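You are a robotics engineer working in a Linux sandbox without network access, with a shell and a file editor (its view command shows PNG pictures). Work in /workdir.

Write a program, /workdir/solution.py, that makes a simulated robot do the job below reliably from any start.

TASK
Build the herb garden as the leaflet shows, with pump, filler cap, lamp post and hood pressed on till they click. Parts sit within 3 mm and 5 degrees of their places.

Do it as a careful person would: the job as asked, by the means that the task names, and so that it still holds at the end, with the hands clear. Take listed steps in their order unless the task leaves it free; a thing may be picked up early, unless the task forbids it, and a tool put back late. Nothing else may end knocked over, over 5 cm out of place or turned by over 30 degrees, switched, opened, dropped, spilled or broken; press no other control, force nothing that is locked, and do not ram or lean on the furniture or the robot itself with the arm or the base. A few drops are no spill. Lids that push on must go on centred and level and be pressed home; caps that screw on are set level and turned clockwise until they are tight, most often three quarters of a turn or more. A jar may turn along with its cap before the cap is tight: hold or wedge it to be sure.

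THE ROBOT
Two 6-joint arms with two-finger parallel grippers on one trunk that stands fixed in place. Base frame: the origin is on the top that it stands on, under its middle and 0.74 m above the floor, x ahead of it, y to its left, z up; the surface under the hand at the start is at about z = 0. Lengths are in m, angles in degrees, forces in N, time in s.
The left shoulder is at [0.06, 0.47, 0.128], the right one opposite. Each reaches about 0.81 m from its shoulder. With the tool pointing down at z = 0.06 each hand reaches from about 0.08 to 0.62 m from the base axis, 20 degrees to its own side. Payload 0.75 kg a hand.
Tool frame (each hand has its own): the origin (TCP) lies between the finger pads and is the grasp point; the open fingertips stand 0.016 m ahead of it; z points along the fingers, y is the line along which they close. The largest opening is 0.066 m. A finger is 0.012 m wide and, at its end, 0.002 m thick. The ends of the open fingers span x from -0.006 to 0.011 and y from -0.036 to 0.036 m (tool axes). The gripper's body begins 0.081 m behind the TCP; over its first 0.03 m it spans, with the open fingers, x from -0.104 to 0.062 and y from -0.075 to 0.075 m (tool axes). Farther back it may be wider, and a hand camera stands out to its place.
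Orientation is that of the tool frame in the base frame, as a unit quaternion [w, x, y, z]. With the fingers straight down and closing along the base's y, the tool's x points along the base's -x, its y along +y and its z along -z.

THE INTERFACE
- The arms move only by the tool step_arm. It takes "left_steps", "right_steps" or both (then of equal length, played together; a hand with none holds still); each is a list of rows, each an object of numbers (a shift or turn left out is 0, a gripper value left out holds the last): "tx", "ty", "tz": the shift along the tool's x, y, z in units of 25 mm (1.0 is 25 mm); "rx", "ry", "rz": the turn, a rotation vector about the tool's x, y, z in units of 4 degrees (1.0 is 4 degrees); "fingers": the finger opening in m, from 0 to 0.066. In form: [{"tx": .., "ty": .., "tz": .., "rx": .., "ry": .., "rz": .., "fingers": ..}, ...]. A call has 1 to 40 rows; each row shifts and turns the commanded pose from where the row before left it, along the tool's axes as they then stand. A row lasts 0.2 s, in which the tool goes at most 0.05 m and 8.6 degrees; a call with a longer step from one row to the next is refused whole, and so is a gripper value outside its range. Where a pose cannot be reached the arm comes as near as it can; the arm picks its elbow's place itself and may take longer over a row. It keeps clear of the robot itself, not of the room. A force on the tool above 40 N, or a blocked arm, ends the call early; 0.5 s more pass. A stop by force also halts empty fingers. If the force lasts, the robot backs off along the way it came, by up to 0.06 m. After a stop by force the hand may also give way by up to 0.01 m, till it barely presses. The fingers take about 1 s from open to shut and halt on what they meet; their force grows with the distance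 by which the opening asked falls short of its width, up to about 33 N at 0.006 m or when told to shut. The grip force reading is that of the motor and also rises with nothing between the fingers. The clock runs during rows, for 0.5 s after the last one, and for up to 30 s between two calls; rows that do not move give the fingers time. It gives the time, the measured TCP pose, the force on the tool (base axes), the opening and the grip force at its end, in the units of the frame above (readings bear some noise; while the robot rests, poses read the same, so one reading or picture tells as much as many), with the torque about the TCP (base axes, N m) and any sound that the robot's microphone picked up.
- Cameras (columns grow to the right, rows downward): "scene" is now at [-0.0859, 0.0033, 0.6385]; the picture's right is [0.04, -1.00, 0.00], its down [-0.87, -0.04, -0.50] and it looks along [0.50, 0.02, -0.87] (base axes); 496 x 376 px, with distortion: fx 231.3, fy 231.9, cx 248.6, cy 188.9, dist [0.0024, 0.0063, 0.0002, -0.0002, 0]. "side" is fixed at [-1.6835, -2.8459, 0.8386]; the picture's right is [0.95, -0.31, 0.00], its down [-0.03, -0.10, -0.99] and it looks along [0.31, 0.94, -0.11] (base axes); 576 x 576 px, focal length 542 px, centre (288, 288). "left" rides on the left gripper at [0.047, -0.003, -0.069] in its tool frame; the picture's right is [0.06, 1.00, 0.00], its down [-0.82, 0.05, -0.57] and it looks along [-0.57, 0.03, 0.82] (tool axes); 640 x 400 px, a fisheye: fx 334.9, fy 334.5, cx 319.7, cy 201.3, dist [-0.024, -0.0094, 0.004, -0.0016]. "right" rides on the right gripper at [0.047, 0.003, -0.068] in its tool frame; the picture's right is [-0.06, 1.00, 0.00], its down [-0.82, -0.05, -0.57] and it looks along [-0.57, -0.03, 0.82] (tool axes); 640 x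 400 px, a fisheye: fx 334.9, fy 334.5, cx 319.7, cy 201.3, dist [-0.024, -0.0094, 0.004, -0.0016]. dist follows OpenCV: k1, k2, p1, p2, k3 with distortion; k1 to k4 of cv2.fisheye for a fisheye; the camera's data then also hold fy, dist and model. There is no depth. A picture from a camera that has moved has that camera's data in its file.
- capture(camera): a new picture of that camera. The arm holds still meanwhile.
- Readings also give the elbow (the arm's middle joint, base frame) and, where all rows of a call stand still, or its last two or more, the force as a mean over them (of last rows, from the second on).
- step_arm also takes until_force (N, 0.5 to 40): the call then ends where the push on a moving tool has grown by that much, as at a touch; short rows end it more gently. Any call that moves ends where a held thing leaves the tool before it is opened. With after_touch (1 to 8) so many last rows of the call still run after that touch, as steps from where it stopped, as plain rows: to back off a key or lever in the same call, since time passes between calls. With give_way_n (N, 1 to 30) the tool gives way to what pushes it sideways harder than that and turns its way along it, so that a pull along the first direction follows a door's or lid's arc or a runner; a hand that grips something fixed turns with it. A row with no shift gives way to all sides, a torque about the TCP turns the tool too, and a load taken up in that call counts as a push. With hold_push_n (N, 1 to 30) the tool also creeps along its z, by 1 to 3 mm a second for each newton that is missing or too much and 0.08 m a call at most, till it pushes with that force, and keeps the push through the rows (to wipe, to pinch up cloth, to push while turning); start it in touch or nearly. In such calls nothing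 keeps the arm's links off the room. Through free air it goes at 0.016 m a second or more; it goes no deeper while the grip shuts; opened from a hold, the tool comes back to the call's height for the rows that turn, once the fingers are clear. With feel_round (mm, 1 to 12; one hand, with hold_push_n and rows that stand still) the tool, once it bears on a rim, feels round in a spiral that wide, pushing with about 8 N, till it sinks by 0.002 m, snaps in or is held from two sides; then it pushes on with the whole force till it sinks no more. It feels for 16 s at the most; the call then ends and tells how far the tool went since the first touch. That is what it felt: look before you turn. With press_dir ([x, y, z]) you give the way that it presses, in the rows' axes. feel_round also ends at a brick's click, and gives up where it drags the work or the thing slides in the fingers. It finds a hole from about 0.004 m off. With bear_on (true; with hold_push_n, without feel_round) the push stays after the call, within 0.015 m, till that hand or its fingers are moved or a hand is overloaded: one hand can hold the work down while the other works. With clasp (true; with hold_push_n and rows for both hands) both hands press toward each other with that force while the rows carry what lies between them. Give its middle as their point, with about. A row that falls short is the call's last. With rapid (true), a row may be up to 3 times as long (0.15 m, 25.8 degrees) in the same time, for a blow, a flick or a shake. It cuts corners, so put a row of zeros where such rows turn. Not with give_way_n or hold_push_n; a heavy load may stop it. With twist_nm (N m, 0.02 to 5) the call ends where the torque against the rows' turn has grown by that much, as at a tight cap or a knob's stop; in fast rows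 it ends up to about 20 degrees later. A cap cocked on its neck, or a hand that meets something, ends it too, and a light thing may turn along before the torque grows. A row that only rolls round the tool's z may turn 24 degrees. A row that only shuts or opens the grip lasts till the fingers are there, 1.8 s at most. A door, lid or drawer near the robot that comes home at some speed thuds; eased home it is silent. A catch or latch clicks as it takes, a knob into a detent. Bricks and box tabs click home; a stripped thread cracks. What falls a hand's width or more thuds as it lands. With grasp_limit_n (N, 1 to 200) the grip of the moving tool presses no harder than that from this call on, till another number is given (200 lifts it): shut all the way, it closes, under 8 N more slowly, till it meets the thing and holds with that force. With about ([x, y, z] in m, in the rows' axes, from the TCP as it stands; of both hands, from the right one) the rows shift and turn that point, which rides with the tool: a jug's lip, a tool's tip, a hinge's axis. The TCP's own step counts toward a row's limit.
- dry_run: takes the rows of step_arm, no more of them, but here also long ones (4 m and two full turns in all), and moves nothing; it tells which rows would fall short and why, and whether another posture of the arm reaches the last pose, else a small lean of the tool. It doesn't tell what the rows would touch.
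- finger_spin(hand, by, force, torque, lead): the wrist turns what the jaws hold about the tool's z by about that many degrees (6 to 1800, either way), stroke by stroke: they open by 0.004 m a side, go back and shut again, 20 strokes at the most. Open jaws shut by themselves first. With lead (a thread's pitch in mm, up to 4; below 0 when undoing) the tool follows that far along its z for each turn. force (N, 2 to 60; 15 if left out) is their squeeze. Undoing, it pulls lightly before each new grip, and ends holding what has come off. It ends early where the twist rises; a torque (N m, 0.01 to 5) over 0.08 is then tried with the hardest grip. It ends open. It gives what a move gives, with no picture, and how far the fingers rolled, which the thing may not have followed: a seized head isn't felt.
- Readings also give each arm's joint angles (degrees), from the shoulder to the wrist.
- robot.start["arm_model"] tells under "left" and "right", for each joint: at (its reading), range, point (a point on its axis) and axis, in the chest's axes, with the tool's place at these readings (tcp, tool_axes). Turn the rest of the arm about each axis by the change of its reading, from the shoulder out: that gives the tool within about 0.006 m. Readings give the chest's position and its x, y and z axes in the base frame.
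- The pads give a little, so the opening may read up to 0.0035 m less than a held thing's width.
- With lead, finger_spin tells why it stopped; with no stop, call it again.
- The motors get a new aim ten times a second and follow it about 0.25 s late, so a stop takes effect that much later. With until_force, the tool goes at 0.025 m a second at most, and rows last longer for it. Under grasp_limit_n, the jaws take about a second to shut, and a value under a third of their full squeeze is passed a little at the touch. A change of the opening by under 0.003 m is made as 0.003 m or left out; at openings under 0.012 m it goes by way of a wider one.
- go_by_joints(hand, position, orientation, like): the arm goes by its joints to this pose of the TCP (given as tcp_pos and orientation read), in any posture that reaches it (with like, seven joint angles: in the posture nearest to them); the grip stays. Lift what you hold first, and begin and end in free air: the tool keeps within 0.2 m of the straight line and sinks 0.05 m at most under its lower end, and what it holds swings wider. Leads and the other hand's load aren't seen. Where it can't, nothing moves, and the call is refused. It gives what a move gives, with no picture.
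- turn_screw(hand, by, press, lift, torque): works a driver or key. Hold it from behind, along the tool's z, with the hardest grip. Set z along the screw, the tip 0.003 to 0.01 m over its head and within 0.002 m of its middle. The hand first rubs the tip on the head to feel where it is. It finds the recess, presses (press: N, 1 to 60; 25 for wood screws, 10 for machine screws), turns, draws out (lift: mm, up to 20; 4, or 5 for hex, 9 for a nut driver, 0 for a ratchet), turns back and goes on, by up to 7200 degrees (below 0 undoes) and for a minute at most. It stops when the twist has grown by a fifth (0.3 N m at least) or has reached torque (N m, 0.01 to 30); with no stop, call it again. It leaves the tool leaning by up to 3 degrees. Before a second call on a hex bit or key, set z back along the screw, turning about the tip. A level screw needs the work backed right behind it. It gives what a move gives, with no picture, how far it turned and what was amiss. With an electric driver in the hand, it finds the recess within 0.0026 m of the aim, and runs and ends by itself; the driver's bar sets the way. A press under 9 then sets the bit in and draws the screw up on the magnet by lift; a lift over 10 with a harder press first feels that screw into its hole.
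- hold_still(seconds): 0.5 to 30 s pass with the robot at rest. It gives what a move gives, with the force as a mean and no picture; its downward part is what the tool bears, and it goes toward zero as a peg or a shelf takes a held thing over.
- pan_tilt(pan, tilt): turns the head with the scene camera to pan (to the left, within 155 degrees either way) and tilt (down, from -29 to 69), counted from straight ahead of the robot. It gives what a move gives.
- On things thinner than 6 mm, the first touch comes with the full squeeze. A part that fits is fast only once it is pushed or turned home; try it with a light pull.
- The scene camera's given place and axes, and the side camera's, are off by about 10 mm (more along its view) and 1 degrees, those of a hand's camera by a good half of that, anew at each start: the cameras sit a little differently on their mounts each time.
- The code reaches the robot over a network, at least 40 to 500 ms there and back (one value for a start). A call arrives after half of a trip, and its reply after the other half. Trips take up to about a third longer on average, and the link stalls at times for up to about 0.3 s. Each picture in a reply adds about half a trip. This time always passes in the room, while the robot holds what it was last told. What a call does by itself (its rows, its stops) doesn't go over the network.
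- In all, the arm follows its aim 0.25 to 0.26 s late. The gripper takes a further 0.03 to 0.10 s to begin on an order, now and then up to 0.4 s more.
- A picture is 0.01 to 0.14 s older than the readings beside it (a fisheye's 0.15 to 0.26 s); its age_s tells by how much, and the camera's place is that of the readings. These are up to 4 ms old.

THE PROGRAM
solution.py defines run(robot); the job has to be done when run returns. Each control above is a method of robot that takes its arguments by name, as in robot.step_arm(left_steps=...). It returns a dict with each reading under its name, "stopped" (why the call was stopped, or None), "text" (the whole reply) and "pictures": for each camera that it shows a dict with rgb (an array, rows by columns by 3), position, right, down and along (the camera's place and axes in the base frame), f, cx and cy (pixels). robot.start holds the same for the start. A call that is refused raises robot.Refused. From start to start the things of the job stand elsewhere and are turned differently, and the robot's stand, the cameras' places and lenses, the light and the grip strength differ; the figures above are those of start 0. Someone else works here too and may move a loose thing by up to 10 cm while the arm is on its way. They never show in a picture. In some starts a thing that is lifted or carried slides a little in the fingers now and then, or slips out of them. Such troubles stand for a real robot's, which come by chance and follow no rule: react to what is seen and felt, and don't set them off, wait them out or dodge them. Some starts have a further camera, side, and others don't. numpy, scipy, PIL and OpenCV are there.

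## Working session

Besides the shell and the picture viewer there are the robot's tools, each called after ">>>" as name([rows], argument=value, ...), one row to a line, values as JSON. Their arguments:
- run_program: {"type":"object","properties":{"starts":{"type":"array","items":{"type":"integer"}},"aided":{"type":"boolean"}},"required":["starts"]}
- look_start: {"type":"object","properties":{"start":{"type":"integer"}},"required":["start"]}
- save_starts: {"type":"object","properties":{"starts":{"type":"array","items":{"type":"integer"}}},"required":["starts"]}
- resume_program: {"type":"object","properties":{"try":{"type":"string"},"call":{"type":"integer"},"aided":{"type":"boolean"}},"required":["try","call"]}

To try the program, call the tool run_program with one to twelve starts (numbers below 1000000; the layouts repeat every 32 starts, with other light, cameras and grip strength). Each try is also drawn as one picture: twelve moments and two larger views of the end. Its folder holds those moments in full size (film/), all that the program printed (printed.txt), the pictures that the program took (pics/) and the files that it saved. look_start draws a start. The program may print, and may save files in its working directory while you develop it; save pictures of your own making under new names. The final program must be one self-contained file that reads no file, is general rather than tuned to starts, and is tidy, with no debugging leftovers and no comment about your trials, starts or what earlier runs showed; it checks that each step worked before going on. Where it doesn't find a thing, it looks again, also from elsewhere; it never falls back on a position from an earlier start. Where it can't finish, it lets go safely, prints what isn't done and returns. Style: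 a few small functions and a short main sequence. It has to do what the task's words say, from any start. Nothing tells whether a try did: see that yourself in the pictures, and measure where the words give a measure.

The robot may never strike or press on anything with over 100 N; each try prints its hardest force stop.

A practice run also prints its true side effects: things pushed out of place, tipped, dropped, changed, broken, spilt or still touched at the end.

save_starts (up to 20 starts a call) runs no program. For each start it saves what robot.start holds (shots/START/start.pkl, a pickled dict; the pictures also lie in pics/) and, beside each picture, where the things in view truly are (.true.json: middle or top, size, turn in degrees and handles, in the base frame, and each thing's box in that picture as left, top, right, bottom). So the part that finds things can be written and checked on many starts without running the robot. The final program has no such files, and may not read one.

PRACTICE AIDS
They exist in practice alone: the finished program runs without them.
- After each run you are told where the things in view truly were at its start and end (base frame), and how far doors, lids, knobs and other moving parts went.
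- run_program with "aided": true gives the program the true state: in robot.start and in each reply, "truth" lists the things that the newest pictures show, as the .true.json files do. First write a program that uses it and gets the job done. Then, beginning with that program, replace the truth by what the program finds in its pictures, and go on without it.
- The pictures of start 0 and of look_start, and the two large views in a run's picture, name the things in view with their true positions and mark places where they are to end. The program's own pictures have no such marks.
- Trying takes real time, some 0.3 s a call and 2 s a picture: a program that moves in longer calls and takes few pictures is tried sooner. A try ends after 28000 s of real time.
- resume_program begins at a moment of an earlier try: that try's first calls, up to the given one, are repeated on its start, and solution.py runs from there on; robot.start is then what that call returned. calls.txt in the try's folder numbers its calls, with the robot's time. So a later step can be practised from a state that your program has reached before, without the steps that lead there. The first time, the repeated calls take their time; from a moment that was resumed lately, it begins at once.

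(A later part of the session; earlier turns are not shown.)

```bash
cd /workdir; cat src/d_parts.py src/e_arm.py
```

```text
# ---------------------------------------------------------------- the kit
# Each shape has its origin under the middle of its foot as it stands in the finished garden.

BOARD_TOP = 0.016
HOLES = (-118, -56, 56, 118)


def tank_shape():
    shape = Shape(5).box(-62, 62, -155, 155, 0, 75, solid=False).mark(rectangle(-58, 58, -151, 151, 75))
    for wall in ((-62, -58, -155, 155, 0, 75), (58, 62, -155, 155, 0, 75), (-62, 62, -155, -151, 0, 75),
                 (-62, 62, 151, 155, 0, 75), (-58, 58, -151, 151, 0, 6)):
        shape.box(*wall, drawn='')
    shape.spacing = 0.003
    shape.box(-3.2, 35, -24.3, 24.3, 6, 9.5, solid=False).mark(rectangle(1.3, 30.5, -19.7, 19.7, 9.5))
    shape.cone(12.8, 12.8, 6, 29, x=-43, drawn='side high').mark(circle(9.3, 29, -43))
    return shape.box(62, 89, -18, 18, 0, 75).mark(rectangle(70.7, 81.3, -10.4, 10.4, 75))


def deck_shape():
    shape = Shape(5).box(-62, 62, -155, 155, 8, 12, drawn='high').box(-57, 57, -150, 150, 0, 8, drawn='')
    shape.cone(16, 16, 12, 34, drawn='side high').mark(circle(12.7, 34)).mark(circle(6.2, 12, -43)[::2])
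    for y in HOLES:
        shape.mark(circle(19.2, 12, 0, y))
    return shape


def post_shape():
    half = np.array([(7, -10.4), (7, 10.4), (5.4, 12), (-5.4, 12)])
    rings = [np.c_[np.vstack([half, -half]), np.full(8, z)] / 1000 for z in (25, 250)]
    return Shape(2).box(-5, 5, -10, 10, 0, 25).loft(*rings)


def hood_shape():
    shape = Shape(4).box(-101, -51, -135, 135, 0, 15).mark(rectangle(-82, -70, -122, 122, 15))
    return shape.box(-51, -13, -12, 12, 1, 14).box(-12.8, 12.8, -17.8, 17.8, -1, 22)


SHAPES = {
    'tank': tank_shape(),
    'pump': Shape(2, dark=2.5).box(-15, 15, -20, 20, 0, 34).cone(5, 5, 34, 46, drawn='side high'),
    'float': Shape(2).cone(9, 9, 0, 34.5, drawn='side high').cone(2.9, 2.9, 34.5, 88, drawn='side high'),
    'deck': deck_shape(),
    'cap': Shape(2).cone(19.4, 19.4, 0, 14).mark(circle(16.5, 0), -Z),
    'pot': Shape(2.5, dark=2.5).cone(14.7, 18.2, 0, 40, drawn='low side').cone(23.4, 23.4, 40, 51).bore(circle(16, 51)),
    'plug': Shape(2.5, dark=2.5).cone(11.3, 14.7, 0, 58).mark(circle(4, 58)[::2]),
    'dome': Shape(2.5).cone(27, 27, 0, 28.3).cone(27, 18, 28.3, 40, drawn='side high'),
    'post': post_shape(),
    'hood': hood_shape(),
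    'stand': Shape(3).cone(14, 14, 0, 10),
    'board': Shape(12).box(-160, 160, -430, 430, 0, 16, drawn='high'),
    'leaflet': Shape(10).loft(rectangle(0, 175, -210, 210, 0), rectangle(170, 175, -210, 210, 243)),
}


class Thing:
    def __init__(self, kind, T, shape=None):
        self.kind, self.pose, self.shape = kind, T, shape or SHAPES[kind]
        self.centre = (self.shape.skin.min(0) + self.shape.skin.max(0)) / 2
        self.radius = np.linalg.norm(self.shape.skin - self.centre, axis=1).max()
        self.clicked = self.in_doubt = False

    @property
    def middle(self):
        return apply(self.pose, self.centre)


def surroundings():
    """The bench, the walls, the neighbouring bench and the robot's own feet and mast."""
    blocks = [(-300, 900, -900, 900, -50, 0), (-300, 900, 600, 700, 0, 900), (738, 900, -900, 900, 0, 900),
              (100, 900, -900, -620, 0, 150), (500, 900, -900, -620, 0, 280), (-110, 40, -40, 40, 0, 700)]
    shapes = [Shape(500).box(*block, drawn='') for block in blocks] + [Shape(20).cone(54, 54, 0, 15, drawn='')]
    for y in (-470, 470):
        shapes.append(Shape(20).cone(110, 108, 0, 25, 60, y, drawn='').cone(80, 68, 25, 165, 60, y, drawn=''))
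    return [Thing('fixed', np.eye(4), shape) for shape in shapes]


# ---------------------------------------------------------------- the arms

OPEN = 0.066
STILL = {'tx': 0.0}
TIP = np.array([0.0035, 0, 0.0166])
STIFFNESS = np.array([100, 270, 370, 55, 130, 30.0])
READING_DOUBT = doubt(0.5, 0.08)
MOUNT_DOUBT = doubt([3.7, 3.7, 7], 0.45)
ERROR_SIZES = np.r_[2, 1, 1, 3, 3, 3, 0.014, 0.014, 0.004, [0.005] * 3, np.sqrt(np.diag(MOUNT_DOUBT))]
FINGER = np.array([[8.45, 0, 16.6], [-1.45, 0, 16.7], [-18.35, 4.67, -30], [-28, 7.3, -56], [-28, 60, -56],
                   [29, 60, -50], [29, 40, -38], [17.75, 22, -30], [8.45, 1.97, 16.6]]) / 1000


def finger_outline(width):
    """The edges of both fingers that their camera sees."""
    shape = Shape(2.5, dark=5, gloom=0)
    for side in (1, -1):
        corners = (FINGER + [0, width / 2, 0]) * [1, side, 1]
        for a, b, start, end in ((0, 1, 0.1, 0.9), (1, 2, 0.04, 0.8), (7, 8, 0.3, 0.96)):
            a, b = corners[a], corners[b]
            to_eye = unit([0.047, 0, -0.068] - a)
            out = side * unit(np.cross(b - a, to_eye))
            shape.edge(a + start * (b - a), a + end * (b - a), unit(out + 2 * to_eye), unit(out - 2 * to_eye))
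    return shape


def lag(q, way):
    """How far the motors' aim leads the joints that have just turned this way (0: they stand midway)."""
    elbow = 0.306 * math.sin(math.radians(q[1] + 11.2))
    hand = HAND * forward(np.r_[0, q[1:]])[:3, 2]
    middle = [0, -0.81 - 2.8 * elbow - 1.1 * hand[0], -0.39, 2.3 * hand[1], -hand[0], 0]
    return middle + way * np.array([0.16, 0.87 + 1.45 * elbow, 0.41, 0.15, 0.2, 0.16])


def paced(path, stride):
    """The path of joint angles resampled, with a soft start and end; stride is the longest step in metres."""
    poses = [forward(q) for q in path]
    steps = np.array([step_of(inverse(a) @ b) for a, b in zip(poses, poses[1:])])
    sizes = np.max([np.linalg.norm(steps[:, :3], axis=1), 0.28 * np.linalg.norm(steps[:, 3:], axis=1),
                    0.004 * np.abs(np.diff(path, axis=0)).max(1)], 0)
    gone = np.r_[0, np.cumsum(sizes + 1e-9)]
    count = int(gone[-1] / stride) + 3 if gone[-1] > 0.004 else 1
    speeds = np.minimum(np.minimum(np.arange(count), np.arange(count)[::-1]) + 1, 3)
    marks = gone[-1] * np.cumsum(speeds) / speeds.sum()
    return list(np.array([np.interp(marks, gone, joint) for joint in np.array(path).T]).T)


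class Arm:
    """One arm. Its true geometry is learnt from what its camera sees of its own fingers and of the tank."""

    def __init__(self, robot, side):
        self.robot, self.side, self.outward = robot, side, 1 if side == 'left' else -1
        self.signs = np.array([-1, 1, 1, -1, 1, -1]) if side == 'left' else np.ones(6)
        self.shoulder = np.add(robot.start['chest position'], robot.start['arm_model'][side]['point'][1])
        along, right = [-0.574, 0.0346 * self.outward, 0.8182], [0.0603 * self.outward, 0.9982, 0]
        self.drawn_mount = frame([0.047, -0.003 * self.outward, -0.0682], along, np.cross(along, right))
        self.errors, self.error_doubt = np.zeros(18), np.diag(ERROR_SIZES ** 2)
        self.sightings = []
        self.load, self.grip, self.held = None, None, np.eye(4)
        self.white, self.clicks = None, 0
        self.read(robot.start)
        self.aim = self.q + lag(self.q, 0)

    def read(self, reply):
        q = np.delete(reply[self.side + '_joint angles'], 2) * self.signs
        T = pose(reply[self.side + '_tcp_pos'] - self.shoulder,
                 Rotation.from_quat(np.roll(reply[self.side + '_orientation'], -1)).as_matrix())
        other = backward(T)
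        self.q = q if other is None or np.abs(other - q).max() > 0.4 else (q + other) / 2
        self.width, self.force = reply[self.side + '_gripper_width'], np.array(reply[self.side + '_ft_force'])
        self.stopped = reply['stopped']
        self.clicks += len(re.findall(r'heard:.*(snap|click)', reply['text']))
        if self.load:
            self.load.pose = self.tool @ self.held

    def tool_at(self, q, errors=None):
        errors = self.errors if errors is None else errors
        return pose(self.shoulder) @ motion(errors[6:12]) @ forward(q + errors[:6])

    @property
    def tool(self):
        return self.tool_at(self.q)

    def mount(self, errors=None):
        return self.drawn_mount @ motion((self.errors if errors is None else errors)[12:])

    def joints_for(self, T):
        q = backward(inverse(pose(self.shoulder) @ motion(self.errors[6:12])) @ T)
        if q is None:
            return None
        q = q - self.errors[:6]
        return q if (q > LOWEST).all() and (q < HIGHEST).all() else None

    # -- seeing

    def capture(self):
        return View(self.robot.capture(camera=self.side)['pictures'][self.side])

    def look(self):
        return self.placed(self.capture())

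    def placed(self, view):
        view.q, view.pose = self.q, self.tool @ self.mount()
        for side in (1, -1):
            view.cover(apply(self.tool, (FINGER + [0, self.width / 2, 0]) * [1, side, 1]), 5)
        return view

    def expected(self, q, target, errors):
        """Where the camera should see a target; without one, where it should see the fingers."""
        return inverse(self.mount(errors)) @ (np.eye(4) if target is None else inverse(self.tool_at(q, errors)) @ target)

    def misfit(self, q, target, seen):
        """How far a sighting is from what is expected, and how that changes with the arm's errors."""
        misses = np.array([step_of(inverse(seen) @ self.expected(q, target, self.errors + 1e-3 * ERROR_SIZES * nudge))
                           for nudge in np.vstack([np.zeros(18), np.eye(18)])])
        return misses[0], (misses[1:] - misses[0]).T / (1e-3 * ERROR_SIZES)

    def learn(self, view, shape, target):
        """Improves the arm's geometry from a shape of known pose in the view; tells whether it was found."""
        expected = self.expected(self.q, target, self.errors)
        J = self.misfit(self.q, target, expected)[1]
        noise = READING_DOUBT / (25 if target is None else 1)
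        covariance = J @ self.error_doubt @ J.T + noise
        found = fit(shape, view.pose @ expected, [view], 4 * covariance, (12, 8, 5, 3, 2))
        if found.share < 0.97 and np.trace(covariance[:3, :3]) > 0.003 ** 2:
            found = max(found, fit_from_afar(shape, view.pose @ expected, view, 1.3 * covariance), key=lambda f: f.share)
        if found.share < 0.6 or found.count < 50:
            return False
        weight = np.linalg.solve(np.eye(6) + found.information @ noise, found.information)
        self.sightings.append((self.q, target, inverse(view.pose) @ found.pose, weight))
        for _ in range(3 if len(self.sightings) < 16 else 1):
            H, g = np.diag(ERROR_SIZES ** -2.0), self.errors / ERROR_SIZES ** 2
            for *sighting, weight in self.sightings:
                miss, J = self.misfit(*sighting)
                weight = weight / (1 + miss @ weight @ miss / 30 * (len(self.sightings) > 12))
                H, g = H + J.T @ weight @ J, g + J.T @ weight @ miss
            self.errors, self.error_doubt = self.errors - np.linalg.solve(H, g), inverse(H)
        return True

    def calibrate_on(self, tank):
        """Takes a picture and learns from the fingers and the tank in it."""
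        view = self.capture()
        if self.learn(view, finger_outline(self.width), None):
            self.learn(self.placed(view), tank.shape, tank.pose)
        return self.placed(view)

    # -- moving

    def step(self, rows, **options):
        self.read(self.robot.step_arm(**{self.side + '_steps': rows}, **options))

    def send(self, aims, **options):
        path = [self.aim]
        for aim in aims:
            step = step_of(inverse(forward(path[-1])) @ forward(aim))
            parts = 1 + int(max(np.linalg.norm(step[:3]) / 0.046, np.linalg.norm(step[3:]) / 0.135))
            path += list(np.linspace(path[-1], aim, parts + 1)[1:])
        rows = rows_along(path) + [STILL] * 2
        for some in np.array_split(rows, 1 + (len(rows) - 1) // 40):
            self.step(list(some), **options)
            if self.stopped:
                break
        self.aim = self.q.copy() if self.stopped else path[-1]

    def follow(self, path, stride=0.03, free=True):
        """Moves through these joint angles, leading each joint by what its friction holds back."""
        start, path = self.q, paced([self.q] + list(path), stride)
        aims, way = [], np.zeros(6)
        for before, q in zip([start] + path, path):
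            way = np.where(np.abs(q - before) > 0.02, np.sign(q - before), way)
            aims.append(q + lag(q, way))
        self.send(aims)
        if free and not self.stopped:
            lead, low, high = self.aim - self.q, lag(self.q, -1), lag(self.q, 1)
            moved = (self.q - path[max(0, len(path) - 4)] if len(path) > 3 else self.q - start) * way > 0.08
            self.aim += 0.7 * (np.where(moved, lag(self.q, way), np.clip(lead, low, high)) - lead)

    def line(self, start, end):
        """The joint angles along the straight way between two poses, or None where the arm cannot go."""
        step = step_of(inverse(start) @ end)
        count = 1 + int(max(np.linalg.norm(step[:3]) / 0.015, np.linalg.norm(step[3:]) / 0.1))
        path = [self.joints_for(start @ motion(step * k / count)) for k in range(1, count + 1)]
        return None if any(q is None for q in path) else path

    def glide(self, T, stride=0.012, free=True):
        path = self.line(self.tool, T)
        if path is None:
            raise Trouble('out of reach')
        self.follow(path, stride, free)

    def settle(self, T, across=0.001, height=0.0015, tries=5):
        """Corrects the pose till the fingertips are where they are meant to be."""
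        for _ in range(tries):
            miss = apply(self.tool, TIP) - apply(T, TIP)
            if np.hypot(*miss[:2]) < across and abs(miss[2]) < height:
                break
            self.glide(T)

    def short_of(self, T):
        """How far the fingertips are above where they would be in this pose."""
        return apply(self.tool, TIP)[2] - apply(T, TIP)[2]

    def press(self, T, force):
        """Bears straight down with about this force, keeping over the pose T."""
        q = self.joints_for(shift(z=self.short_of(T)) @ T)
        q = self.q if q is None else q
        lead = -force * np.degrees(np.degrees(jacobian(q)[2])) / STIFFNESS
        self.send([q + lag(q, np.clip(lead / 0.3, -1, 1)) + lead])

    def fingers(self, width, force=200):
        if abs(self.width - width) > 0.001:
            self.step([{'fingers': width}, STILL], grasp_limit_n=force)

    def has_hold(self):
        return self.width > max(0.002, self.grip.width - 0.006)


class Trouble(Exception):
    """A step did not work out; the message says why."""
```

```bash
cd /workdir; cat src/f_plan.py
```

```text
# ---------------------------------------------------------------- keeping clear

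DOWN = pose(axes=np.diag([-1.0, 1.0, -1.0]))
AMPLE = 0.03


@lru_cache(None)
def hand_shape(width):
    """The gripper in its tool frame, opened by so many millimetres."""
    shape = Shape(2)
    sections = [(-29, 29, 7.3, 42, -81), (-29, 29, 7.3, 42, -58), (-18.4, 21, 4.7, 22, -30), (-1.5, 8.5, 0, 2, 16.6)]
    for side in (1, -1):
        rings = [rectangle(x0, x1, *sorted([side * (width / 2 + y0), side * (width / 2 + y1)]), z)
                 for x0, x1, y0, y1, z in sections]
        for low, high, spacing in zip(rings, rings[1:], (0.008, 0.005, 0.002)):
            shape.spacing = spacing
            shape.loft(low, high, drawn='')
    shape.spacing = 0.006
    shape.box(-36, 36, -75, 75, -115, -81, drawn='').box(-40, 35, -35, 35, -190, -115, drawn='')
    shape.box(29, 62, -18, 18, -95, -62, drawn='')
    return shape.loft(rectangle(-113, -40, -22, 22, -140), rectangle(-104, -95, -22, 22, -94), drawn='')


def gap(shape, T, things, least=AMPLE):
    """The distance of a shape at this pose from the nearest of the things, if that is under least."""
    points, back = apply(T, shape.skin), inverse(T)
    for thing in things:
        near = points[np.linalg.norm(points - thing.middle, axis=1) < thing.radius + AMPLE]
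        if len(near):
            distance = thing.shape.distance(apply(inverse(thing.pose), near)).min()
            if distance < 0.02 and thing.radius < 0.3:
                distance = min(distance, shape.distance(apply(back @ thing.pose, thing.shape.skin)).min())
            least = min(least, distance)
    return least


def links_gap(arm, q, things):
    """The distance of the arm's links from the tall things, and of its hand from its upper arm."""
    true = q + arm.errors[:6]
    R, T = spin(2, true[0]) @ spin(1, true[1]), forward(true)
    corner, elbow, wrist = R[:, 2] * UPPER_ARM[2], R @ UPPER_ARM, T[:3, 3] - HAND * T[:3, 2]
    points = apply(pose(arm.shoulder) @ motion(arm.errors[6:12]), np.vstack([corner, np.linspace(elbow, wrist, 7)]))
    least = min(thing.shape.distance(apply(inverse(thing.pose), points)).min() for thing in things
                if thing.middle[2] > 0.09) - 0.042
    hand = apply(T, hand_shape(66).skin) @ R
    hand[:, 2] -= np.clip(hand[:, 2], 0, UPPER_ARM[2])
    return min(least, np.linalg.norm(hand, axis=1).min() - 0.04)


def room_at(arm, q, things, width, loaded=True):
    T = arm.tool_at(q)
    least = gap(hand_shape(round(1000 * width)), T, things, links_gap(arm, q, things))
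    if loaded and arm.load:
        least = gap(arm.load.shape, T @ arm.held, things, least)
    return min(least, AMPLE)


def strain(q):
    """Grows as the joints near their limits, where no correction would be left."""
    if q is None:
        return np.inf
    margin = np.minimum(q - LOWEST, HIGHEST - q) / [1, 1, 2, 1, 1, 1]
    return np.inf if margin.min() < 3 else float((20 / margin ** 2).sum() + 0.3 * (q[3] / 100) ** 2)


def span(a, b):
    """About how far the hand and its load travel between two sets of joint angles."""
    return np.linalg.norm(np.radians(a - b) * [0.5, 0.45, 0.35, 0.2, 0.2, 0.12])


def exits(arm, q):
    """Joint angles that lie straight up from these, or back along the fingers."""
    T, heights = arm.tool_at(q), (0.04, 0.09, 0.15, 0.22)
    poses = [shift(z=height) @ T for height in heights] + [T @ shift(z=-back) for back in (0.05, 0.1)]
    folded = [np.maximum(q - height * np.array([0, 70, 60, 0, 0, 0]), LOWEST) for height in heights[1:]]
    return [q for q in map(arm.joints_for, poses) if q is not None] + folded


def link_up(trees, clear, tries):
    """A clear way from one tree of ways to the other; failing a direct one, the trees grow at random."""
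    pairs = [a + b[::-1] for a in trees[0] for b in trees[1]], [len(a) for a in trees[0] for _ in trees[1]]
    for way, k in sorted(zip(*pairs), key=lambda pair: sum(map(span, pair[0], pair[0][1:]))):
        if clear(way[k - 1], way[k]):
            return way
    random = np.random.default_rng(0)
    for k in range(tries):
        tree, other = trees[k % 2], trees[1 - k % 2]
        branch = tree[random.integers(len(tree))]
        q = np.clip(branch[-1] + random.normal(size=6) * [15, 15, 15, 25, 20, 35], LOWEST, HIGHEST)
        if clear(branch[-1], q):
            tree.append(branch + [q])
            for way in sorted(other, key=lambda way: span(way[-1], q))[:3]:
                if clear(q, way[-1]):
                    return (tree[-1] + way[::-1])[::-1 if k % 2 else 1]
    return None


def route(arm, goal, things):
    """A way by the joints to the goal that keeps the arm and its load clear of the things, and by how much."""
    ends = [(q, room_at(arm, q, things, arm.width) - 0.002) for q in (arm.q, goal)]

    def clear(a, b):
        for q in np.random.default_rng(0).permutation(np.linspace(a, b, 2 + int(span(a, b) / (wanted + 0.006)))):
            needed = min(wanted, *(room + 0.2 * max(0, span(q, end) - 0.05) for end, room in ends))
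            if room_at(arm, q, things, arm.width) < needed:
                return False
        return True

    for wanted, tries in ((0.022, 0), (0.012, 150), (0.005, 300), (0.002, 300)):
        way = link_up([[[end]] + [[end, q] for q in exits(arm, end) if clear(end, q)] for end, _ in ends], clear, tries)
        if way:
            return [q for a, b in zip(way, way[1:]) for q in np.linspace(a, b, 9)[1:]], wanted
    raise Trouble('there is no free way for the %s arm' % arm.side)


def viewpoint(arm, target, distance, things, near, earlier=(), apart=25):
    """Joint angles, as close to near as may be, from which the camera sees the target between the open fingers."""
    offset = shift(distance * 0.375 - 0.047, 0, 0.068 - distance * 0.927)
    options = []
    for tilt in (0, 15, 30, 45, 60):
        for bearing in range(0, 360, 30 if tilt else 360):
            leaning = pose(target) @ turn(Z, bearing) @ turn(Y, tilt) @ turn(Z, -bearing)
            for roll in range(0, 360, 30):
                T = leaning @ turn(Z, roll) @ DOWN @ offset
                q = arm.joints_for(T)
                sight = target - (T @ arm.drawn_mount)[:3, 3]
                if strain(q) < 2 and angle(sight, -Z) < 62 and all(angle(sight, target - view.eye) > apart for view in earlier):
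                    options.append((np.linalg.norm((q - near) * [1.5, 1.5, 1, 1, 1, 0.5]), q, sight))
    for _, q, sight in sorted(options, key=lambda option: option[0]):
        line = target - np.linspace(0.3, 1, 12)[:, None] * sight
        if room_at(arm, q, things, OPEN) > 0.015 and all(
                thing.shape.distance(apply(inverse(thing.pose), line)).min() > 0.008 for thing in things):
            return q
    return None


# ---------------------------------------------------------------- grasps

ROUND = tuple(range(0, 360, 15))
Grip = namedtuple('Grip', 'pose width cost')
Plan = namedtuple('Plan', 'cost arm grip goal')


def grips(height, width, leans, bearings=(0,), cost=0.0):
    """Grasps with the fingertips just past a point of the part's upright, leaning about the line of closing."""
    return [Grip(shift(z=height / 1000) @ turn(Z, bearing) @ turn(Y, lean) @ DOWN @ pose(0.004 * Z - TIP), width / 1000, cost)
            for bearing in bearings for lean in leans]


def both_ways(*leans):
    return sorted({sign * lean for lean in leans for sign in (1, -1)})


ANY_LEAN = both_ways(0, 12, 24, 36, 45, 54, 63, 75, 90, 105, 120, 135, 150, 165) + [180]
Handling = namedtuple('Handling', 'grips alike force rests')

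# For each kind: its grasps, the turns about its upright that leave it looking the same, the grip force,
# and the tilts at which it can be set down.
HANDLING = {
    'pump': Handling(grips(21, 40, ANY_LEAN) + grips(12, 40, ANY_LEAN, cost=0.5) + grips(19, 30, ANY_LEAN, [90], 0.3),
                     (0, 180), 200, (0, 90)),
    'float': Handling(grips(78, 6, ANY_LEAN) + grips(24, 18, ANY_LEAN, cost=1), ROUND, 200, (0, 90)),
    'deck': Handling(grips(24, 32, both_ways(0, 15, 22, 30, 38), ROUND), (0,), 200, (0,)),
    'cap': Handling(grips(9.5, 39, ANY_LEAN) + grips(4.5, 39, ANY_LEAN, cost=0.5), ROUND, 200, (0, 90)),
    'pot': Handling(grips(47, 47, ANY_LEAN) + grips(20, 33, ANY_LEAN, cost=1), ROUND, 15, (0, 78)),
    'plug': Handling(grips(50, 28.4, ANY_LEAN) + grips(30, 26, ANY_LEAN, cost=1), ROUND, 6, (0, 87)),
    'dome': Handling(grips(19, 54, ANY_LEAN), ROUND, 10, (0, 90)),
    'post': Handling(grips(140, 24, (55, 62, 70)) + grips(140, 14, (55, 62, 70), [90]), (0, 180), 200, (90,)),
    'hood': Handling(grips(21.5, 26, both_ways(0, 20, 32, 38, 44, 50), (90, 270)), (0,), 200, (0,)),
}
HOVER = 0.04


def opening_for(grip):
    return min(OPEN, grip.width + 0.012)


def reach_cost(arm, T, width, things, rise, limit):
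    """How awkward it is to bring the open hand straight down to this pose; infinite if it cannot be done."""
    path = [arm.joints_for(T)]
    cost = strain(path[0])
    if cost < limit:
        path += [arm.joints_for(shift(z=height) @ T) for height in (0.015, rise)]
        cost = max(strain(q) for q in path)
    least = AMPLE
    for q in path:
        if cost + 0.006 / least >= limit:
            return np.inf
        least = min(least, room_at(arm, q, things, width, loaded=False))
        if least < 0.0012:
            return np.inf
    return cost + 0.006 / least


def cheapest_reach(arm, poses, grip, things, rise, limit):
    """Of these poses of a part, the cost and index of the one at which the grip is most easily made."""
    best, tools = (limit, None), np.array(poses) @ grip.pose
    slopes = 8 * tools[:, 2, 1] ** 2 + 1.5 * (1 + tools[:, 2, 2])
    usable = np.flatnonzero((tools[:, 2, 2] < -0.2) & (slopes < min(limit, 5)))
    for _, index in sorted((strain(arm.joints_for(tools[k])) + slopes[k], k) for k in usable)[:16]:
        cost = slopes[index] + reach_cost(arm, tools[index], opening_for(grip), things, rise, best[0] - slopes[index])
        if cost < best[0]:
            best = cost, index
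    return best


def ways_to_take(arms, part, things):
    """The grasps that can be made on the part as it lies, easiest first."""
    handling, ways = HANDLING[part.kind], []
    turned = np.array([turn(Z, degrees) for degrees in handling.alike])
    for arm in arms:
        for grip in handling.grips:
            cost, index = cheapest_reach(arm, part.pose @ turned, grip, things, HOVER, 8)
            if index is not None:
                ways.append(Plan(grip.cost + cost, arm, grip._replace(pose=turned[index] @ grip.pose), None))
    return sorted(ways, key=lambda way: way.cost)


def plan_move(ways, goals, things, rise=HOVER):
    """Of these ways to take a part, the easiest that brings it to one of the goal poses, or None."""
    best = Plan(12, None, None, None)
    for way in ways:
        cost, index = cheapest_reach(way.arm, goals, way.grip, things, rise, best.cost - way.cost)
        if index is not None:
            best = way._replace(cost=way.cost + cost, goal=goals[index])
    return best if best.arm else None


def free_spots(arm, radius, things):
    """Places on the board or the bench, handy for this arm, with the most room round them."""
    board = next(thing for thing in things if thing.kind == 'board')
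    spots = np.array([(x, y * arm.outward, 0) for x in np.arange(0.12, 0.62, 0.015) for y in np.arange(0.2, 0.54, 0.015)])
    outside = (np.abs(apply(inverse(board.pose), spots)) - board.shape.skin.max(0))[:, :2].max(1)
    spots[:, 2] = BOARD_TOP * (outside < 0)
    room = np.min([thing.shape.distance(apply(inverse(thing.pose), spots + height * Z)) - radius - hand
                   for height, hand in ((0.005, 0), (0.03, 0), (0.2, 0.07))
                   for thing in things if thing is not board and thing.middle[2] > 0], 0)
    costs = 0.02 / np.clip(room, 1e-4, 0.07) + 5 * np.abs(np.linalg.norm((spots - arm.shoulder)[:, :2], axis=1) - 0.39)
    costs[(np.abs(outside) < radius + 0.004) | (room < 0.008)] = np.inf
    chosen = []
    while len(chosen) < 5 and costs.min() < np.inf:
        chosen.append(spots[np.argmin(costs)])
        costs[np.linalg.norm(spots - chosen[-1], axis=1) < 0.05] = np.inf
    return chosen


def resting_poses(part, spot, tilt, yaws):
    """The poses in which the part lies on a spot with its top tilted so far towards these bearings."""
    rolls = [0] if tilt % 180 == 0 else range(0, 360, 90) if part.kind == 'pump' else HANDLING[part.kind].alike
    poses = []
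    for roll in rolls:
        lying = turn(Y, tilt) @ turn(Z, roll) @ pose(-part.centre)
        lying = shift(z=0.0005 - apply(lying, part.shape.skin)[:, 2].min()) @ lying
        poses += [pose(spot) @ turn(Z, yaw) @ lying for yaw in yaws]
    return poses


def plans_to_rest(ways, part, things, tilt, yaws=ROUND):
    """Plans that set the part down in the open, tilted so far towards these bearings from the shoulder's."""
    for arm in dict.fromkeys(way.arm for way in ways):
        for spot in free_spots(arm, min(part.radius, 0.06), things):
            goals = resting_poses(part, spot, tilt, np.add(yaws, heading(arm.shoulder - spot)))
            if part.radius > 0.06:
                goals = [T for T in goals if gap(part.shape, shift(z=0.01) @ T, things) > 0.008]
            plan = goals and plan_move([way for way in ways if way.arm is arm], goals, things)
            if plan:
                yield plan


def plan_rest(ways, part, things, goals):
    """A plan to set the part down so that it can go on to a goal, or at least be stood up; else to get it out."""
    tilts, others = HANDLING[part.kind].rests, []
    sectors = (-20, -40), (20, 40), (-60, -80), (60, 80), (100, 120, 140), (-100, -120, -140), (-160, 160, 180)
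    for tilt in tilts:
        for yaws in sectors if tilt or len(tilts) == 1 else [ROUND]:
            for plan in plans_to_rest(ways, part, things, tilt, yaws):
                after = ways_to_take([plan.arm], Thing(part.kind, plan.goal), things)
                if not goals or plan_move(after, goals, things) or tilt != tilts[0] and any(plans_to_rest(after, part, things, 0)):
                    return plan
                others.append(plan)
    others += plans_to_rest(ways, part, things, 180) if part.pose[2, 2] < -0.7 else []
    return next((plan for plan in others if np.linalg.norm((plan.goal - part.pose)[:3, 3]) > 0.05), None)
```

```bash
cd /workdir; cat src/g_find.py
```

```text
# ---------------------------------------------------------------- finding things

DARK, GREEN, RED, PALE = 1, 2, 3, 4
CELL = 0.004


def white_of(views):
    """The colour that this camera gives to grey."""
    pixels = np.vstack([view.image[::4, ::4][view.clear[::4, ::4] > 0] for view in views])
    level = pixels.mean(1)
    pixels = pixels[(level > np.median(level)) & (np.ptp(pixels, axis=1) < 0.25 * level) & (pixels.max(1) < 245)]
    return np.median(pixels / pixels.mean(1, keepdims=True), 0).astype(np.float32)


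def tints_of(view, white):
    """Marks the pixels that have the colour of a part."""
    r, g, b = cv2.split(cv2.blur(view.image, (3, 3)) / white)
    top = np.maximum(np.maximum(r, g), b) + 1
    level = np.percentile(top[::4, ::4][view.clear[::4, ::4] > 0], 60)
    tints = np.zeros(top.shape, np.uint8)
    tints[(g - b) - 1.2 * (r - g) > 0.06 * top] = PALE
    tints[top < level * (0.6 - 0.45 * np.maximum(r - b, 0) / top)] = DARK
    tints[g - np.maximum(r, b) > 0.18 * top + 4] = GREEN
    tints[r - np.maximum(g, b) > 0.45 * top + 8] = RED
    return tints


def agreement(points, views, screens=()):
    """For each tint and point, how well the views agree that the point has this tint."""
    votes = np.zeros((5, len(points)), np.float32)
    for view in views:
        near = np.flatnonzero(np.linalg.norm(points - view.eye, axis=1) < 0.5)
        uv = view.project(points[near])
        tint, seen = sample(view.tints, uv, cv2.INTER_NEAREST), view.shows(uv)
        plain = np.flatnonzero(seen & (tint == 0))
        for screen in screens:
            back = inverse(screen.pose)
            seen[plain] &= ~screen.shape.hides(apply(back, view.eye), apply(back, points[near[plain]]))
        votes[tint[seen], near[seen]] += 1
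    return votes / (votes + votes[0] + 0.6)


class Hull:
    """The cells of space that look like a part from all sides, apart from those of the known things."""

    def __init__(self, views, things, low, high):
        self.low = np.array(low) - 16 * CELL
        size = ((np.array(high) - self.low) / (2 * CELL)).astype(int) + 8
        coarse = np.indices(size - 16).reshape(3, -1).T + 8
        likely = np.zeros(size, bool)
        likely[tuple(coarse.T)] = agreement(self.low + (2 * coarse + 0.5) * CELL, views)[1:].max(0) > 0.5
        self.cells = np.argwhere(likely.repeat(2, 0).repeat(2, 1).repeat(2, 2))
        self.size = 2 * size
        self.values = np.ones((5, len(self.cells)))
        for thing in things:
            self.clear(thing, 0.012 if thing.kind in ('fixed', 'leaflet') else 0.0 if thing.kind == 'board' else 0.005)
        screens = [thing for thing in things if thing.kind in ('tank', 'board')]
        self.values = np.clip(3 * agreement(self.points, views, screens) - 1.6, 0, 1)
        self.keep(self.values[1:].max(0) > 0)

    @property
    def points(self):
        return self.low + self.cells * CELL

    def keep(self, chosen):
        self.cells, self.values = self.cells[chosen], self.values[:, chosen]

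    def clear(self, thing, margin):
        self.keep(thing.shape.distance(apply(inverse(thing.pose), self.points)) > margin)

    def lump(self, tint):
        """The middle of the thickest lump of a tint and how full the space round it is."""
        grid = np.zeros(self.size, np.float32)
        grid[tuple(self.cells.T)] = self.values[tint]
        fullness = gaussian_filter(grid, 2.5, truncate=2.5)[tuple(self.cells.T)] * (self.values[tint] > 0.3)
        return (self.points[np.argmax(fullness)], fullness.max()) if len(fullness) else (np.zeros(3), 0.0)

    def placings(self, kind, spot):
        """The poses of a part near this spot in which it best fills the hull, each with its score."""
        tint, probes, turns = template(kind)
        origin = np.round((spot - self.low) / CELL).astype(int) - 24
        local = self.cells - origin
        inside = ((local >= 0) & (local < 49)).all(1)
        grid = np.zeros((49, 49, 49), np.float32)
        grid[tuple(local[inside].T)] = self.values[tint, inside]
        centres = np.argwhere(grid > 0.3)
        centres = centres[np.linalg.norm(centres - 24, axis=1) < 5.5]
        strides, flat = np.array([49 * 49, 49, 1]), grid.ravel()
        best = []
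        for R, offsets in zip(turns, probes):
            values = flat[(centres @ strides)[:, None] + offsets @ strides]
            scores = values[:, :PROBES].mean(1) - 0.7 * values[:, PROBES:].mean(1)
            best.append((scores.max(), pose(self.low + (origin + centres[scores.argmax()]) * CELL, R)))
        best.sort(key=lambda item: -item[0])
        return [(score, T @ pose(-Thing(kind, T).centre)) for score, T in best[:40]]


PROBES = 80
TINTS = {'pot': DARK, 'plug': DARK, 'pump': DARK, 'cap': GREEN, 'float': RED, 'dome': PALE}


@lru_cache(None)
def template(kind):
    """A part's tint, and for many turns of it the cells that lie within it and just outside it."""
    part = Thing(kind, np.eye(4))
    points = np.random.default_rng(0).uniform(-1, 1, (60000, 3)) * (part.radius + 0.007)
    depth = part.shape.distance(points + part.centre)
    points = np.vstack([points[depth < -0.001][:PROBES], points[(depth > 0.003) & (depth < 0.007)][:PROBES]])
    turns = [(turn(Z, bearing) @ turn(X, tilt) @ turn(Z, roll))[:3, :3] for tilt in range(0, 181, 18)
             for bearing in np.linspace(0, 360, 1 + int(22 * math.sin(math.radians(tilt))), endpoint=False)
             for roll in (range(0, 180, 22) if kind == 'pump' else [0])]
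    return TINTS[kind], [np.round(points @ R.T / CELL).astype(int) for R in turns], turns


def merit(found):
    return (found.share - 0.3) * found.count


def look_alikes(kind, T):
    """The poses in which a part has nearly the same outline as in this one."""
    if kind == 'pump':
        centre, turns = 0.017 * Z, Rotation.create_group('O').as_matrix()
        turns = [R for R in turns if R[:, 1].sum() > 0]
    else:
        centre, turns = 0.015 * Z if kind == 'dome' else Thing(kind, T).centre, [np.eye(3), spin(0, 180)]
    return [T @ pose(centre, R) @ pose(-centre) for R in turns]


def best_views(views, point, count, things=()):
    """The views that show this point from nearest."""
    points = point + 0.012 * np.vstack([X, Y, -X, -Y]) + 0.005 * Z
    screens = [thing for thing in things if thing.kind in ('tank', 'leaflet')]
    showing = [view for view in views if in_sight(view, points, screens).sum() > 2]
    return sorted(showing, key=lambda view: np.linalg.norm(view.eye - point))[:count]


def fit_part(kind, guess, views, others, shifts=4, turns=12, reaches=(8, 5, 3, 2)):
    """Fits a part to the views; shifts and turns tell how far off the guess may be, in base axes about its middle."""
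    covariance = carried(doubt(shifts, turns), pose(Thing(kind, guess).centre, guess[:3, :3].T))
    return fit(SHAPES[kind], guess, views, covariance, reaches, others)


def levelled(T, z):
    return shift(T[0, 3], T[1, 3], z) @ turn(Z, heading(T[:3, 0]))


def search(kind, groups, views, others=(), blur=5, keep=8, tilt=0.5):
    """The fits of a large, flat thing, best first, out of groups of poses that each share one turn."""
    shape, maps, starts = SHAPES[kind], [view.edge_maps(blur) for view in views], []
    for poses in groups:
        back = inverse(np.mean(poses, 0))
        support, shown = sum((np.array(edge_support(view, edge_map, shape.seen_from(apply(back, view.eye)), poses))
                              for view, edge_map in zip(views, maps)), np.zeros((2, len(poses))))
        score = support / (shown + 0.3)
        starts += [(score[k], poses[k]) for k in np.argsort(-score)[:2]]
    starts.sort(key=lambda start: -start[0])
    fits = [fit_part(kind, T, views, others, (10, 10, 3), (tilt, tilt, 4), (blur, blur // 2 + 2, 3, 2, 2)) for _, T in starts[:keep]]
    return sorted(fits, key=lambda found: -found.share * found.count ** 0.3)


def level_poses(xs, ys, z, yaws):
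    places = np.array([shift(x, y, z) for x in xs for y in ys])
    return [places @ turn(Z, yaw) for yaw in yaws]


def room_below(kind, T, things):
    """How far a part at this pose floats over what could bear it; below zero if it is sunk into it."""
    points = apply(T, SHAPES[kind].skin)
    return min([points[:, 2].min()] + [thing.shape.distance(apply(inverse(thing.pose), points)).min()
                                       for thing in things if thing.kind in ('board', 'tank', 'deck')])


def dropped(kind, poses, things):
    """The poses let down onto what would bear the part, leaving out those with nothing close below them."""
    falls = ((shift(z=-drop) @ T for drop in np.arange(-0.012, 0.026, 0.002)) for T in poses)
    landed = (next((T for T in fall if room_below(kind, T, things) < 0), None) for fall in falls)
    return [T for T in landed if T is not None]


def at_rest(kind, T):
    """The poses in which a part would stand, or lie along its present bearing, with its middle where it is."""
    part, bearing = Thing(kind, T), heading(T[:3, 2])
    if kind == 'pump':
        turns = [turn(Z, yaw) for yaw in range(0, 180, 20)]
    else:
        turns = [turn(Z, bearing + back) @ turn(Y, tilt) for back, tilt in zip((0, 180), (0, 180))]
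        turns += [turn(Z, bearing + back) @ turn(Y, HANDLING[kind].rests[-1]) for back in (0, 180)]
    return [pose(part.middle) @ R @ pose(-part.centre) for R in turns]


def overlaps(part, things):
    return any(np.linalg.norm(thing.middle - part.middle) < 0.015 for thing in things
               if thing.kind == part.kind or thing.kind in TINTS and thing.middle[2] < 0.06)


def best_fit(kind, guesses, views, others, reach):
    """The best fit of a part from these guesses, and from the poses that look like the best of them."""
    def worth(found):
        return merit(found) - 1e5 * max(0, -0.003 - room_below(kind, found.pose, others))

    found = max((fit_part(kind, T, views, others, reaches=(reach, 7, 5, 3)) for T in guesses), key=worth)
    if found.share < 0.25:
        return found
    guesses = look_alikes(kind, found.pose) + dropped(kind, at_rest(kind, found.pose)[:4 * (kind != 'pump')], others)
    found = max((fit_part(kind, T, views, others, 3, 8, (6, 4, 3, 2)) for T in guesses), key=worth)
    return fit_part(kind, found.pose, views, others, 2, 5, (3, 2))


def part_at(hull, spot, kinds, views, things):
    """The part of one of these kinds that the lump at this spot turns out to be, or None."""
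    placings = {kind: hull.placings(kind, spot) for kind in kinds}
    shapely = max(found[0][0] for found in placings.values())
    views, best = best_views(views, spot, 5, things), (None, Fit(None, None, 0, 0))
    for tried, reach in ((slice(3), 9), (slice(3, 40, 2), 14)):
        for kind, found in placings.items():
            guesses = dropped(kind, [T for _, T in found[tried]] + at_rest(kind, found[0][1]), things)
            if found[0][0] > max(0.15, shapely - 0.3) and guesses:
                fitted = best_fit(kind, guesses, views, things, reach)
                best = max(best, (kind, fitted), key=lambda item: merit(item[1]))
                note('cand', kind, reach, spot * 1000, found[0][0], fitted.share, fitted.count, angle(fitted.pose[:3, 2], Z))
        if best[1].share > 0.68 or shapely < 0.65:
            break
    part = best[1].share > 0.5 and Thing(best[0], best[1].pose)
    return part if part and not overlaps(part, things) else None


def dark_spots(views, things, low, high):
    """The places where something small and dark lies flat, apart from the known things; the plainest first."""
    xs, ys, spots = np.arange(low[0], high[0], CELL), np.arange(low[1], high[1], CELL), []
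    for z in (0.01, 0.03):
        grid = np.stack(np.meshgrid(xs, ys, z), -1).reshape(-1, 3)
        dark = agreement(grid, views)[DARK].reshape(len(ys), len(xs))
        plain = gaussian_filter(dark, 1.5) - gaussian_filter(dark, 5)
        peaks = ((plain == maximum_filter(plain, 9)) & (plain > 0.1)).ravel()
        spots += [(value, spot) for value, spot in zip(plain.ravel()[peaks], grid[peaks]) if all(
            thing.shape.distance(apply(inverse(thing.pose), spot)) > (thing.kind != 'board') * 0.008 for thing in things)]
    return [spot for _, spot in sorted(spots, key=lambda item: -item[0])]


def post_in(views, things, low, high):
    """The lying post, found by its black tenon, or None."""
    for spot in dark_spots(views, things, low, high)[:12]:
        groups = [[pose(spot - 0.002 * Z) @ turn(Z, yaw) @ turn(Y, tilt) @ shift(z=-0.0125) for tilt in (86, 90, 94)]
                  for yaw in range(0, 360, 3)]
        found = search('post', groups, best_views(views, spot, 4, things), things, 15, 3, 2)[0]
        found = fit_part('post', found.pose, best_views(views, Thing('post', found.pose).middle, 8, things), things)
        note('post?', spot * 1000, found.share, found.count)
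        if found.share > 0.55 and found.count > 400:
            return Thing('post', found.pose)
    return None


def hood_in(hull, views, things):
    """The hood, found by its long green stripe, or None."""
    points = hull.points[hull.values[GREEN] > 0.3]
    if len(points) < 30:
        return None
    pairs = points[np.random.default_rng(0).integers(len(points), size=(300, 2))]
    lines = [points[np.linalg.norm(np.cross(points - a, unit(b - a)), axis=1) < 0.01] for a, b in pairs if (a != b).any()]
    stripe = max(lines, key=lambda line: len(np.unique(np.round(np.linalg.norm(line - line[0], axis=1) / 0.01))))
    along = np.linalg.svd(stripe - stripe.mean(0), full_matrices=False)[2][0]
    spans = (stripe - stripe.mean(0)) @ along
    middle = stripe.mean(0) + along * (spans.min() + spans.max()) / 2
    groups = [[frame(middle - drop * Z + slide * along, Z - along[2] * along, way * along) @ turn(Y, tilt) @ shift(0.076, 0, -0.015)
               for drop in (0, 0.006, 0.012) for slide in (-0.01, 0, 0.01)] for way in (1, -1) for tilt in range(-20, 21, 5)]
    found = search('hood', groups, best_views(views, middle, 4, things), things, 11, 4, 3)[0]
    found = fit_part('hood', found.pose, best_views(views, middle, 8, things), things, 3, 3)
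    return Thing('hood', found.pose) if found.share > 0.45 else None


def parts_in(views, things, wanted, low, high):
    """Those of the wanted parts (a list of kinds) that the views show within this box of space."""
    hull, wanted, known = Hull(views, things, low, high), list(wanted), list(things)

    def accept(part):
        if part:
            known.append(part)
            wanted.remove(part.kind)
            hull.clear(part, 0.009)

    if 'hood' in wanted:
        accept(hood_in(hull, views, known))
    for tint in (RED, GREEN, PALE, DARK):
        for _ in range(60):
            kinds = [kind for kind in TINTS if TINTS[kind] == tint and kind in wanted]
            spot, fullness = hull.lump(tint)
            if fullness < 0.15 or not kinds:
                break
            part = part_at(hull, spot, kinds, views, known)
            accept(part)
            hull.keep(np.linalg.norm(hull.points - spot, axis=1) > (0.01 if part else 0.028))
    if 'post' in wanted:
        accept(post_in(views, known, low, high))
    return known[len(things):]


def deck_in(views, things, low, high):
    """The deck as it lies level within this box of space, in a list; the list is empty if it is not there."""
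    low, high = np.maximum(low, (0.1, -0.3, 0)), np.minimum(high, (0.6, 0.3, 1))
    places = np.arange(low[0], high[0], 0.012), np.arange(low[1], high[1], 0.012)
    near = best_views(views, np.r_[(low + high)[:2] / 2, 0.1], 3)
    if not (near and len(places[0]) and len(places[1])):
        return []
    found = search('deck', level_poses(*places, BOARD_TOP, range(-88, 92, 4)), near, things, 17, 6)[0]
    near = best_views(views, Thing('deck', found.pose).middle, 6, things)
    found = max((fit_part('deck', found.pose @ turn(Z, yaw), near, things, 3, 2) for yaw in (0, 180)), key=merit)
    return [Thing('deck', found.pose)] if found.share > 0.55 else []
```

```bash
cd /workdir; cat src/h_job.py src/j_main.py
```

```text
# ---------------------------------------------------------------- the bench

# Where the left hand stands to look round, seen from the tank: place, bearing, lean and roll.
LOOKOUTS = [((0.025, 0.15, 0.185), -55, 0, -30), ((0.075, 0.02, 0.135), -60, 15, -110), ((0.025, 0, 0.135), -60, 10, 60),
            ((-0.095, 0.02, 0.185), -75, 0, 75), ((-0.055, 0.1, 0.245), -70, -10, 40), ((0, 0.27, 0.17), -85, 5, 0),
            ((0.02, 0.32, 0.2), -160, 0, 0), ((0.08, 0.43, 0.2), -103, 12, 0), ((0.26, 0.46, 0.2), -130, 0, 0),
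            ((0.22, 0.33, 0.17), -122, 10, 0), ((0.14, 0.32, 0.22), -5, -12, 0), ((0.22, 0.38, 0.2), 35, -5, 0),
            ((0.26, 0.26, 0.19), 95, -5, 0), ((0.06, 0.26, 0.22), 80, -8, 0), ((-0.06, 0.19, 0.2), 85, 5, 0),
            ((-0.02, 0.40, 0.23), -10, -8, 0)]
KIT = ['pump', 'float', 'deck', 'cap', 'post', 'hood'] + 4 * ['pot', 'plug', 'dome']
LOW, HIGH = np.array([0.0, -0.56, 0]), np.array([0.7, 0.58, 0.16])


class Bench:
    """The arms and all that is known to stand round them."""

    def __init__(self, robot):
        self.robot = robot
        self.arms = [Arm(robot, 'left'), Arm(robot, 'right')]
        self.things = surroundings()
        self.built = []

    def without(self, *things):
        return [thing for thing in self.things if thing not in things]

    def add(self, kind, T):
        self.things.append(Thing(kind, T))
        return self.things[-1]

    def the(self, kind):
        return next(thing for thing in self.things if thing.kind == kind)

    def loose(self, kind=None):
        return [thing for thing in self.without(*self.built) if thing.kind in ([kind] if kind else KIT)]

    def missing(self):
        kinds = list(KIT)
        for thing in self.things:
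            if thing.kind in kinds:
                kinds.remove(thing.kind)
        return kinds

    # -- getting about

    def move(self, arm, q):
        if q is None:
            raise Trouble('out of reach')
        path, room = route(arm, q, self.without(arm.load))
        if room < 0.02: note('route', room, len(path) // 8)
        arm.follow(path, room + 0.008)
        if arm.stopped:
            raise Trouble('the %s arm was stopped on its way' % arm.side)

    def park(self, arm):
        q = arm.joints_for(shift(0.27, 0.44 * arm.outward, 0.28) @ DOWN)
        if np.abs(q - arm.q).max() > 8:
            self.move(arm, q)

    def call_on(self, arm):
        for other in self.arms:
            if other is not arm:
                self.park(other)

    # -- looking

    def look_from_above(self):
        """Finds the large things, roughly, with the head's camera."""
        for pan, tilt in ((0, 60), (12, 55), (-12, 65)):
            self.robot.pan_tilt(pan=pan, tilt=tilt)
            view = View(self.robot.capture(camera='scene')['pictures']['scene'])
            places = np.arange(0.15, 0.48, 0.012), np.arange(-0.2, 0.2, 0.012)
            found = search('tank', level_poses(*places, BOARD_TOP, range(-32, 33, 4)), [view])[0]
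            found = fit(SHAPES['tank'], found.pose, [view], doubt(15, 1.2), (4, 3, 2, 2))
            if found.share > 0.5:
                break
        else:
            raise Trouble('the tank is not to be seen')
        tank = self.add('tank', levelled(found.pose, BOARD_TOP))
        self.built.append(tank)
        view.pose = tank.pose @ inverse(found.pose) @ view.pose
        x, y, yaw = *tank.pose[:2, 3], heading(tank.pose[:3, 0])
        boards = level_poses(x + np.arange(0.02, 0.16, 0.01), y + np.arange(-0.1, 0.1, 0.01), 0, yaw + np.arange(-6, 7, 2))
        self.add('board', search('board', boards, [view], [tank])[0].pose)
        leaflets = level_poses(np.arange(0.45, 0.62, 0.012), np.arange(-0.25, 0.25, 0.012), 0, range(-12, 13, 4))
        self.add('leaflet', search('leaflet', leaflets, [view], [tank])[0].pose)

    def look_round(self, arm, look):
        """Pictures of the arm's side of the bench from all round."""
        self.call_on(arm)
        arm.fingers(OPEN)
        side, views = arm.outward, []
        for (x, y, z), bearing, lean, roll in LOOKOUTS:
            place = pose(apply(self.the('tank').pose, (x, side * y, z)))
            q = arm.joints_for(place @ turn(Z, side * bearing) @ turn(Y, -lean) @ turn(Z, side * roll) @ DOWN)
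            if strain(q) < np.inf and room_at(arm, q, self.things, OPEN) > 0.01:
                self.move(arm, q)
                views.append(look())
        arm.white = white_of(views)
        for view in views:
            view.pose, view.tints = arm.tool_at(view.q) @ arm.mount(), tints_of(view, arm.white)
        return views

    def survey(self):
        """Finds the tank, learns the arms' geometry on it, and finds the parts."""
        unseen = Thing('unseen', np.eye(4), Shape(500).box(0, 740, -600, 600, 0, 110, drawn=''))
        self.things.append(unseen)
        for arm in self.arms:
            self.park(arm)
        self.look_from_above()
        views = []
        for arm in self.arms[::-1]:
            views += self.look_round(arm, lambda: arm.calibrate_on(self.the('tank')))
            if sum(target is not None for _, target, _, _ in arm.sightings) < 4:
                raise Trouble('the %s hand does not see the tank' % arm.side)
        self.things.remove(unseen)
        for thing in self.things:
            if thing.kind == 'fixed':
                thing.pose = shift(*np.mean([arm.errors[6:8] for arm in self.arms], 0))
        board = self.the('board')
        found = fit_part('board', board.pose, views, self.built, (10, 10, 1), (0.05, 0.05, 1), (12, 8, 5, 3))
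        board.pose = levelled(found.pose, 0)
        self.take_stock(views, LOW, HIGH - 0.05 * Z)

    def take_stock(self, views, low, high, sought=None):
        """Brings what is known of the loose parts within a box of space up to date with these views."""
        for part in self.loose():
            near = best_views(views, part.middle, 5, self.things)
            if part is sought or len(near) > 1 and (part.middle > low)[:2].all() and (part.middle < high)[:2].all():
                found = fit_part(part.kind, part.pose, near, self.without(part), 3, 5)
                note('stock', part.kind, part.middle * 1000, len(near), found.share, found.count, (Thing(part.kind, found.pose).middle - part.middle) * 1000)
                part.pose, part.in_doubt = found.pose, False
                if found.share < 0.42:
                    self.things.remove(part)
        if 'deck' in self.missing():
            self.things += deck_in(views, self.things, low, high)
        self.things += parts_in(views, self.things, self.missing(), np.maximum(low, LOW), np.minimum(high, HIGH))
        for part in self.loose('float'):
            if part.pose[2, 2] > 0.98 and not any(thing.kind == 'stand' for thing in self.things):
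                self.add('stand', part.pose)

    def look_for(self, part):
        """Looks from several sides at where a part should be and takes stock there, or else everywhere."""
        spot, views = np.r_[part.middle[:2], min(part.middle[2], 0.1)], []
        arm = min(self.arms, key=lambda arm: np.linalg.norm(arm.shoulder - spot))
        self.call_on(arm)
        arm.fingers(OPEN)
        for _ in range(6):
            q = viewpoint(arm, spot, 0.25, self.things, arm.q, views)
            if q is not None:
                self.move(arm, q)
                views.append(arm.look())
                views[-1].tints = tints_of(views[-1], arm.white)
        self.take_stock(views, spot - 0.14, spot + 0.14, part)
        note('look_for', part.kind, len(views), self.missing())
        if self.missing():
            self.look_everywhere()

    def look_everywhere(self):
        self.take_stock([view for arm in self.arms for view in self.look_round(arm, arm.look)], LOW, HIGH)


# ---------------------------------------------------------------- the job

def put_away(bench, arm):
    """Frees a hand: sets down what it still holds."""
    part = arm.load
    arm.step([STILL] * 6)
    if not arm.has_hold():
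        return let_go(arm)
    see_load(arm, arm.look())
    way, things = Plan(0, arm, arm.grip._replace(pose=inverse(arm.held)), None), bench.without(part)
    for tilt in HANDLING[part.kind].rests + (180,):
        for plan in plans_to_rest([way], part, things, tilt):
            return set_down(bench, plan)
    raise Trouble('there is no place for the %s' % part.kind)


def drop_off(arm):
    """Lowers what the hand holds till it bears on something, and lets go."""
    for _ in range(40):
        T = shift(z=-0.01) @ arm.tool
        if arm.line(arm.tool, T) is None or not lower(arm, T):
            break
    let_go(arm)


def next_step(bench, seat):
    """Does what is most pressing: frees a hand, looks for a part, presses one home, or fetches one."""
    for arm in bench.arms:
        if arm.load:
            return put_away(bench, arm)
    for part in bench.loose():
        if part.in_doubt:
            return bench.look_for(part)
    part = part_in(bench, seat)
    return push_home(bench, seat, part) if part else work_on(bench, seat)


def fill(bench, seat):
    """Works at a seat till its part is in it; tells whether it is."""
    for _ in range(20):
        try:
            next_step(bench, seat)
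        except (Trouble, bench.robot.Refused) as trouble:
            note('TROUBLE', str(trouble))
            print('Trying again:', trouble)
        part = part_in(bench, seat)
        review(bench, seat)
        if part and (part.clicked or not seat.force):
            if part.clicked:
                part.pose = max(seat_poses(bench, seat), key=lambda T: T[:3, 0] @ part.pose[:3, 0])
            bench.built.append(part)
            return True
    return False


def stand_back(bench):
    for arm in bench.arms:
        try:
            if arm.load:
                drop_off(arm)
            bench.park(arm)
        except (Trouble, bench.robot.Refused):
            rise(arm, 0.1)


def run(robot):
    bench, todo = Bench(robot), list(SEATS)
    try:
        bench.survey()
        while todo and fill(bench, todo[0]):
            todo.pop(0)
    except (Trouble, robot.Refused) as trouble:
        print('Stopped:', trouble)
    stand_back(bench)
    print('Not done: ' + ', '.join(seat.kind for seat in todo) if todo else 'The herb garden is built.')
```

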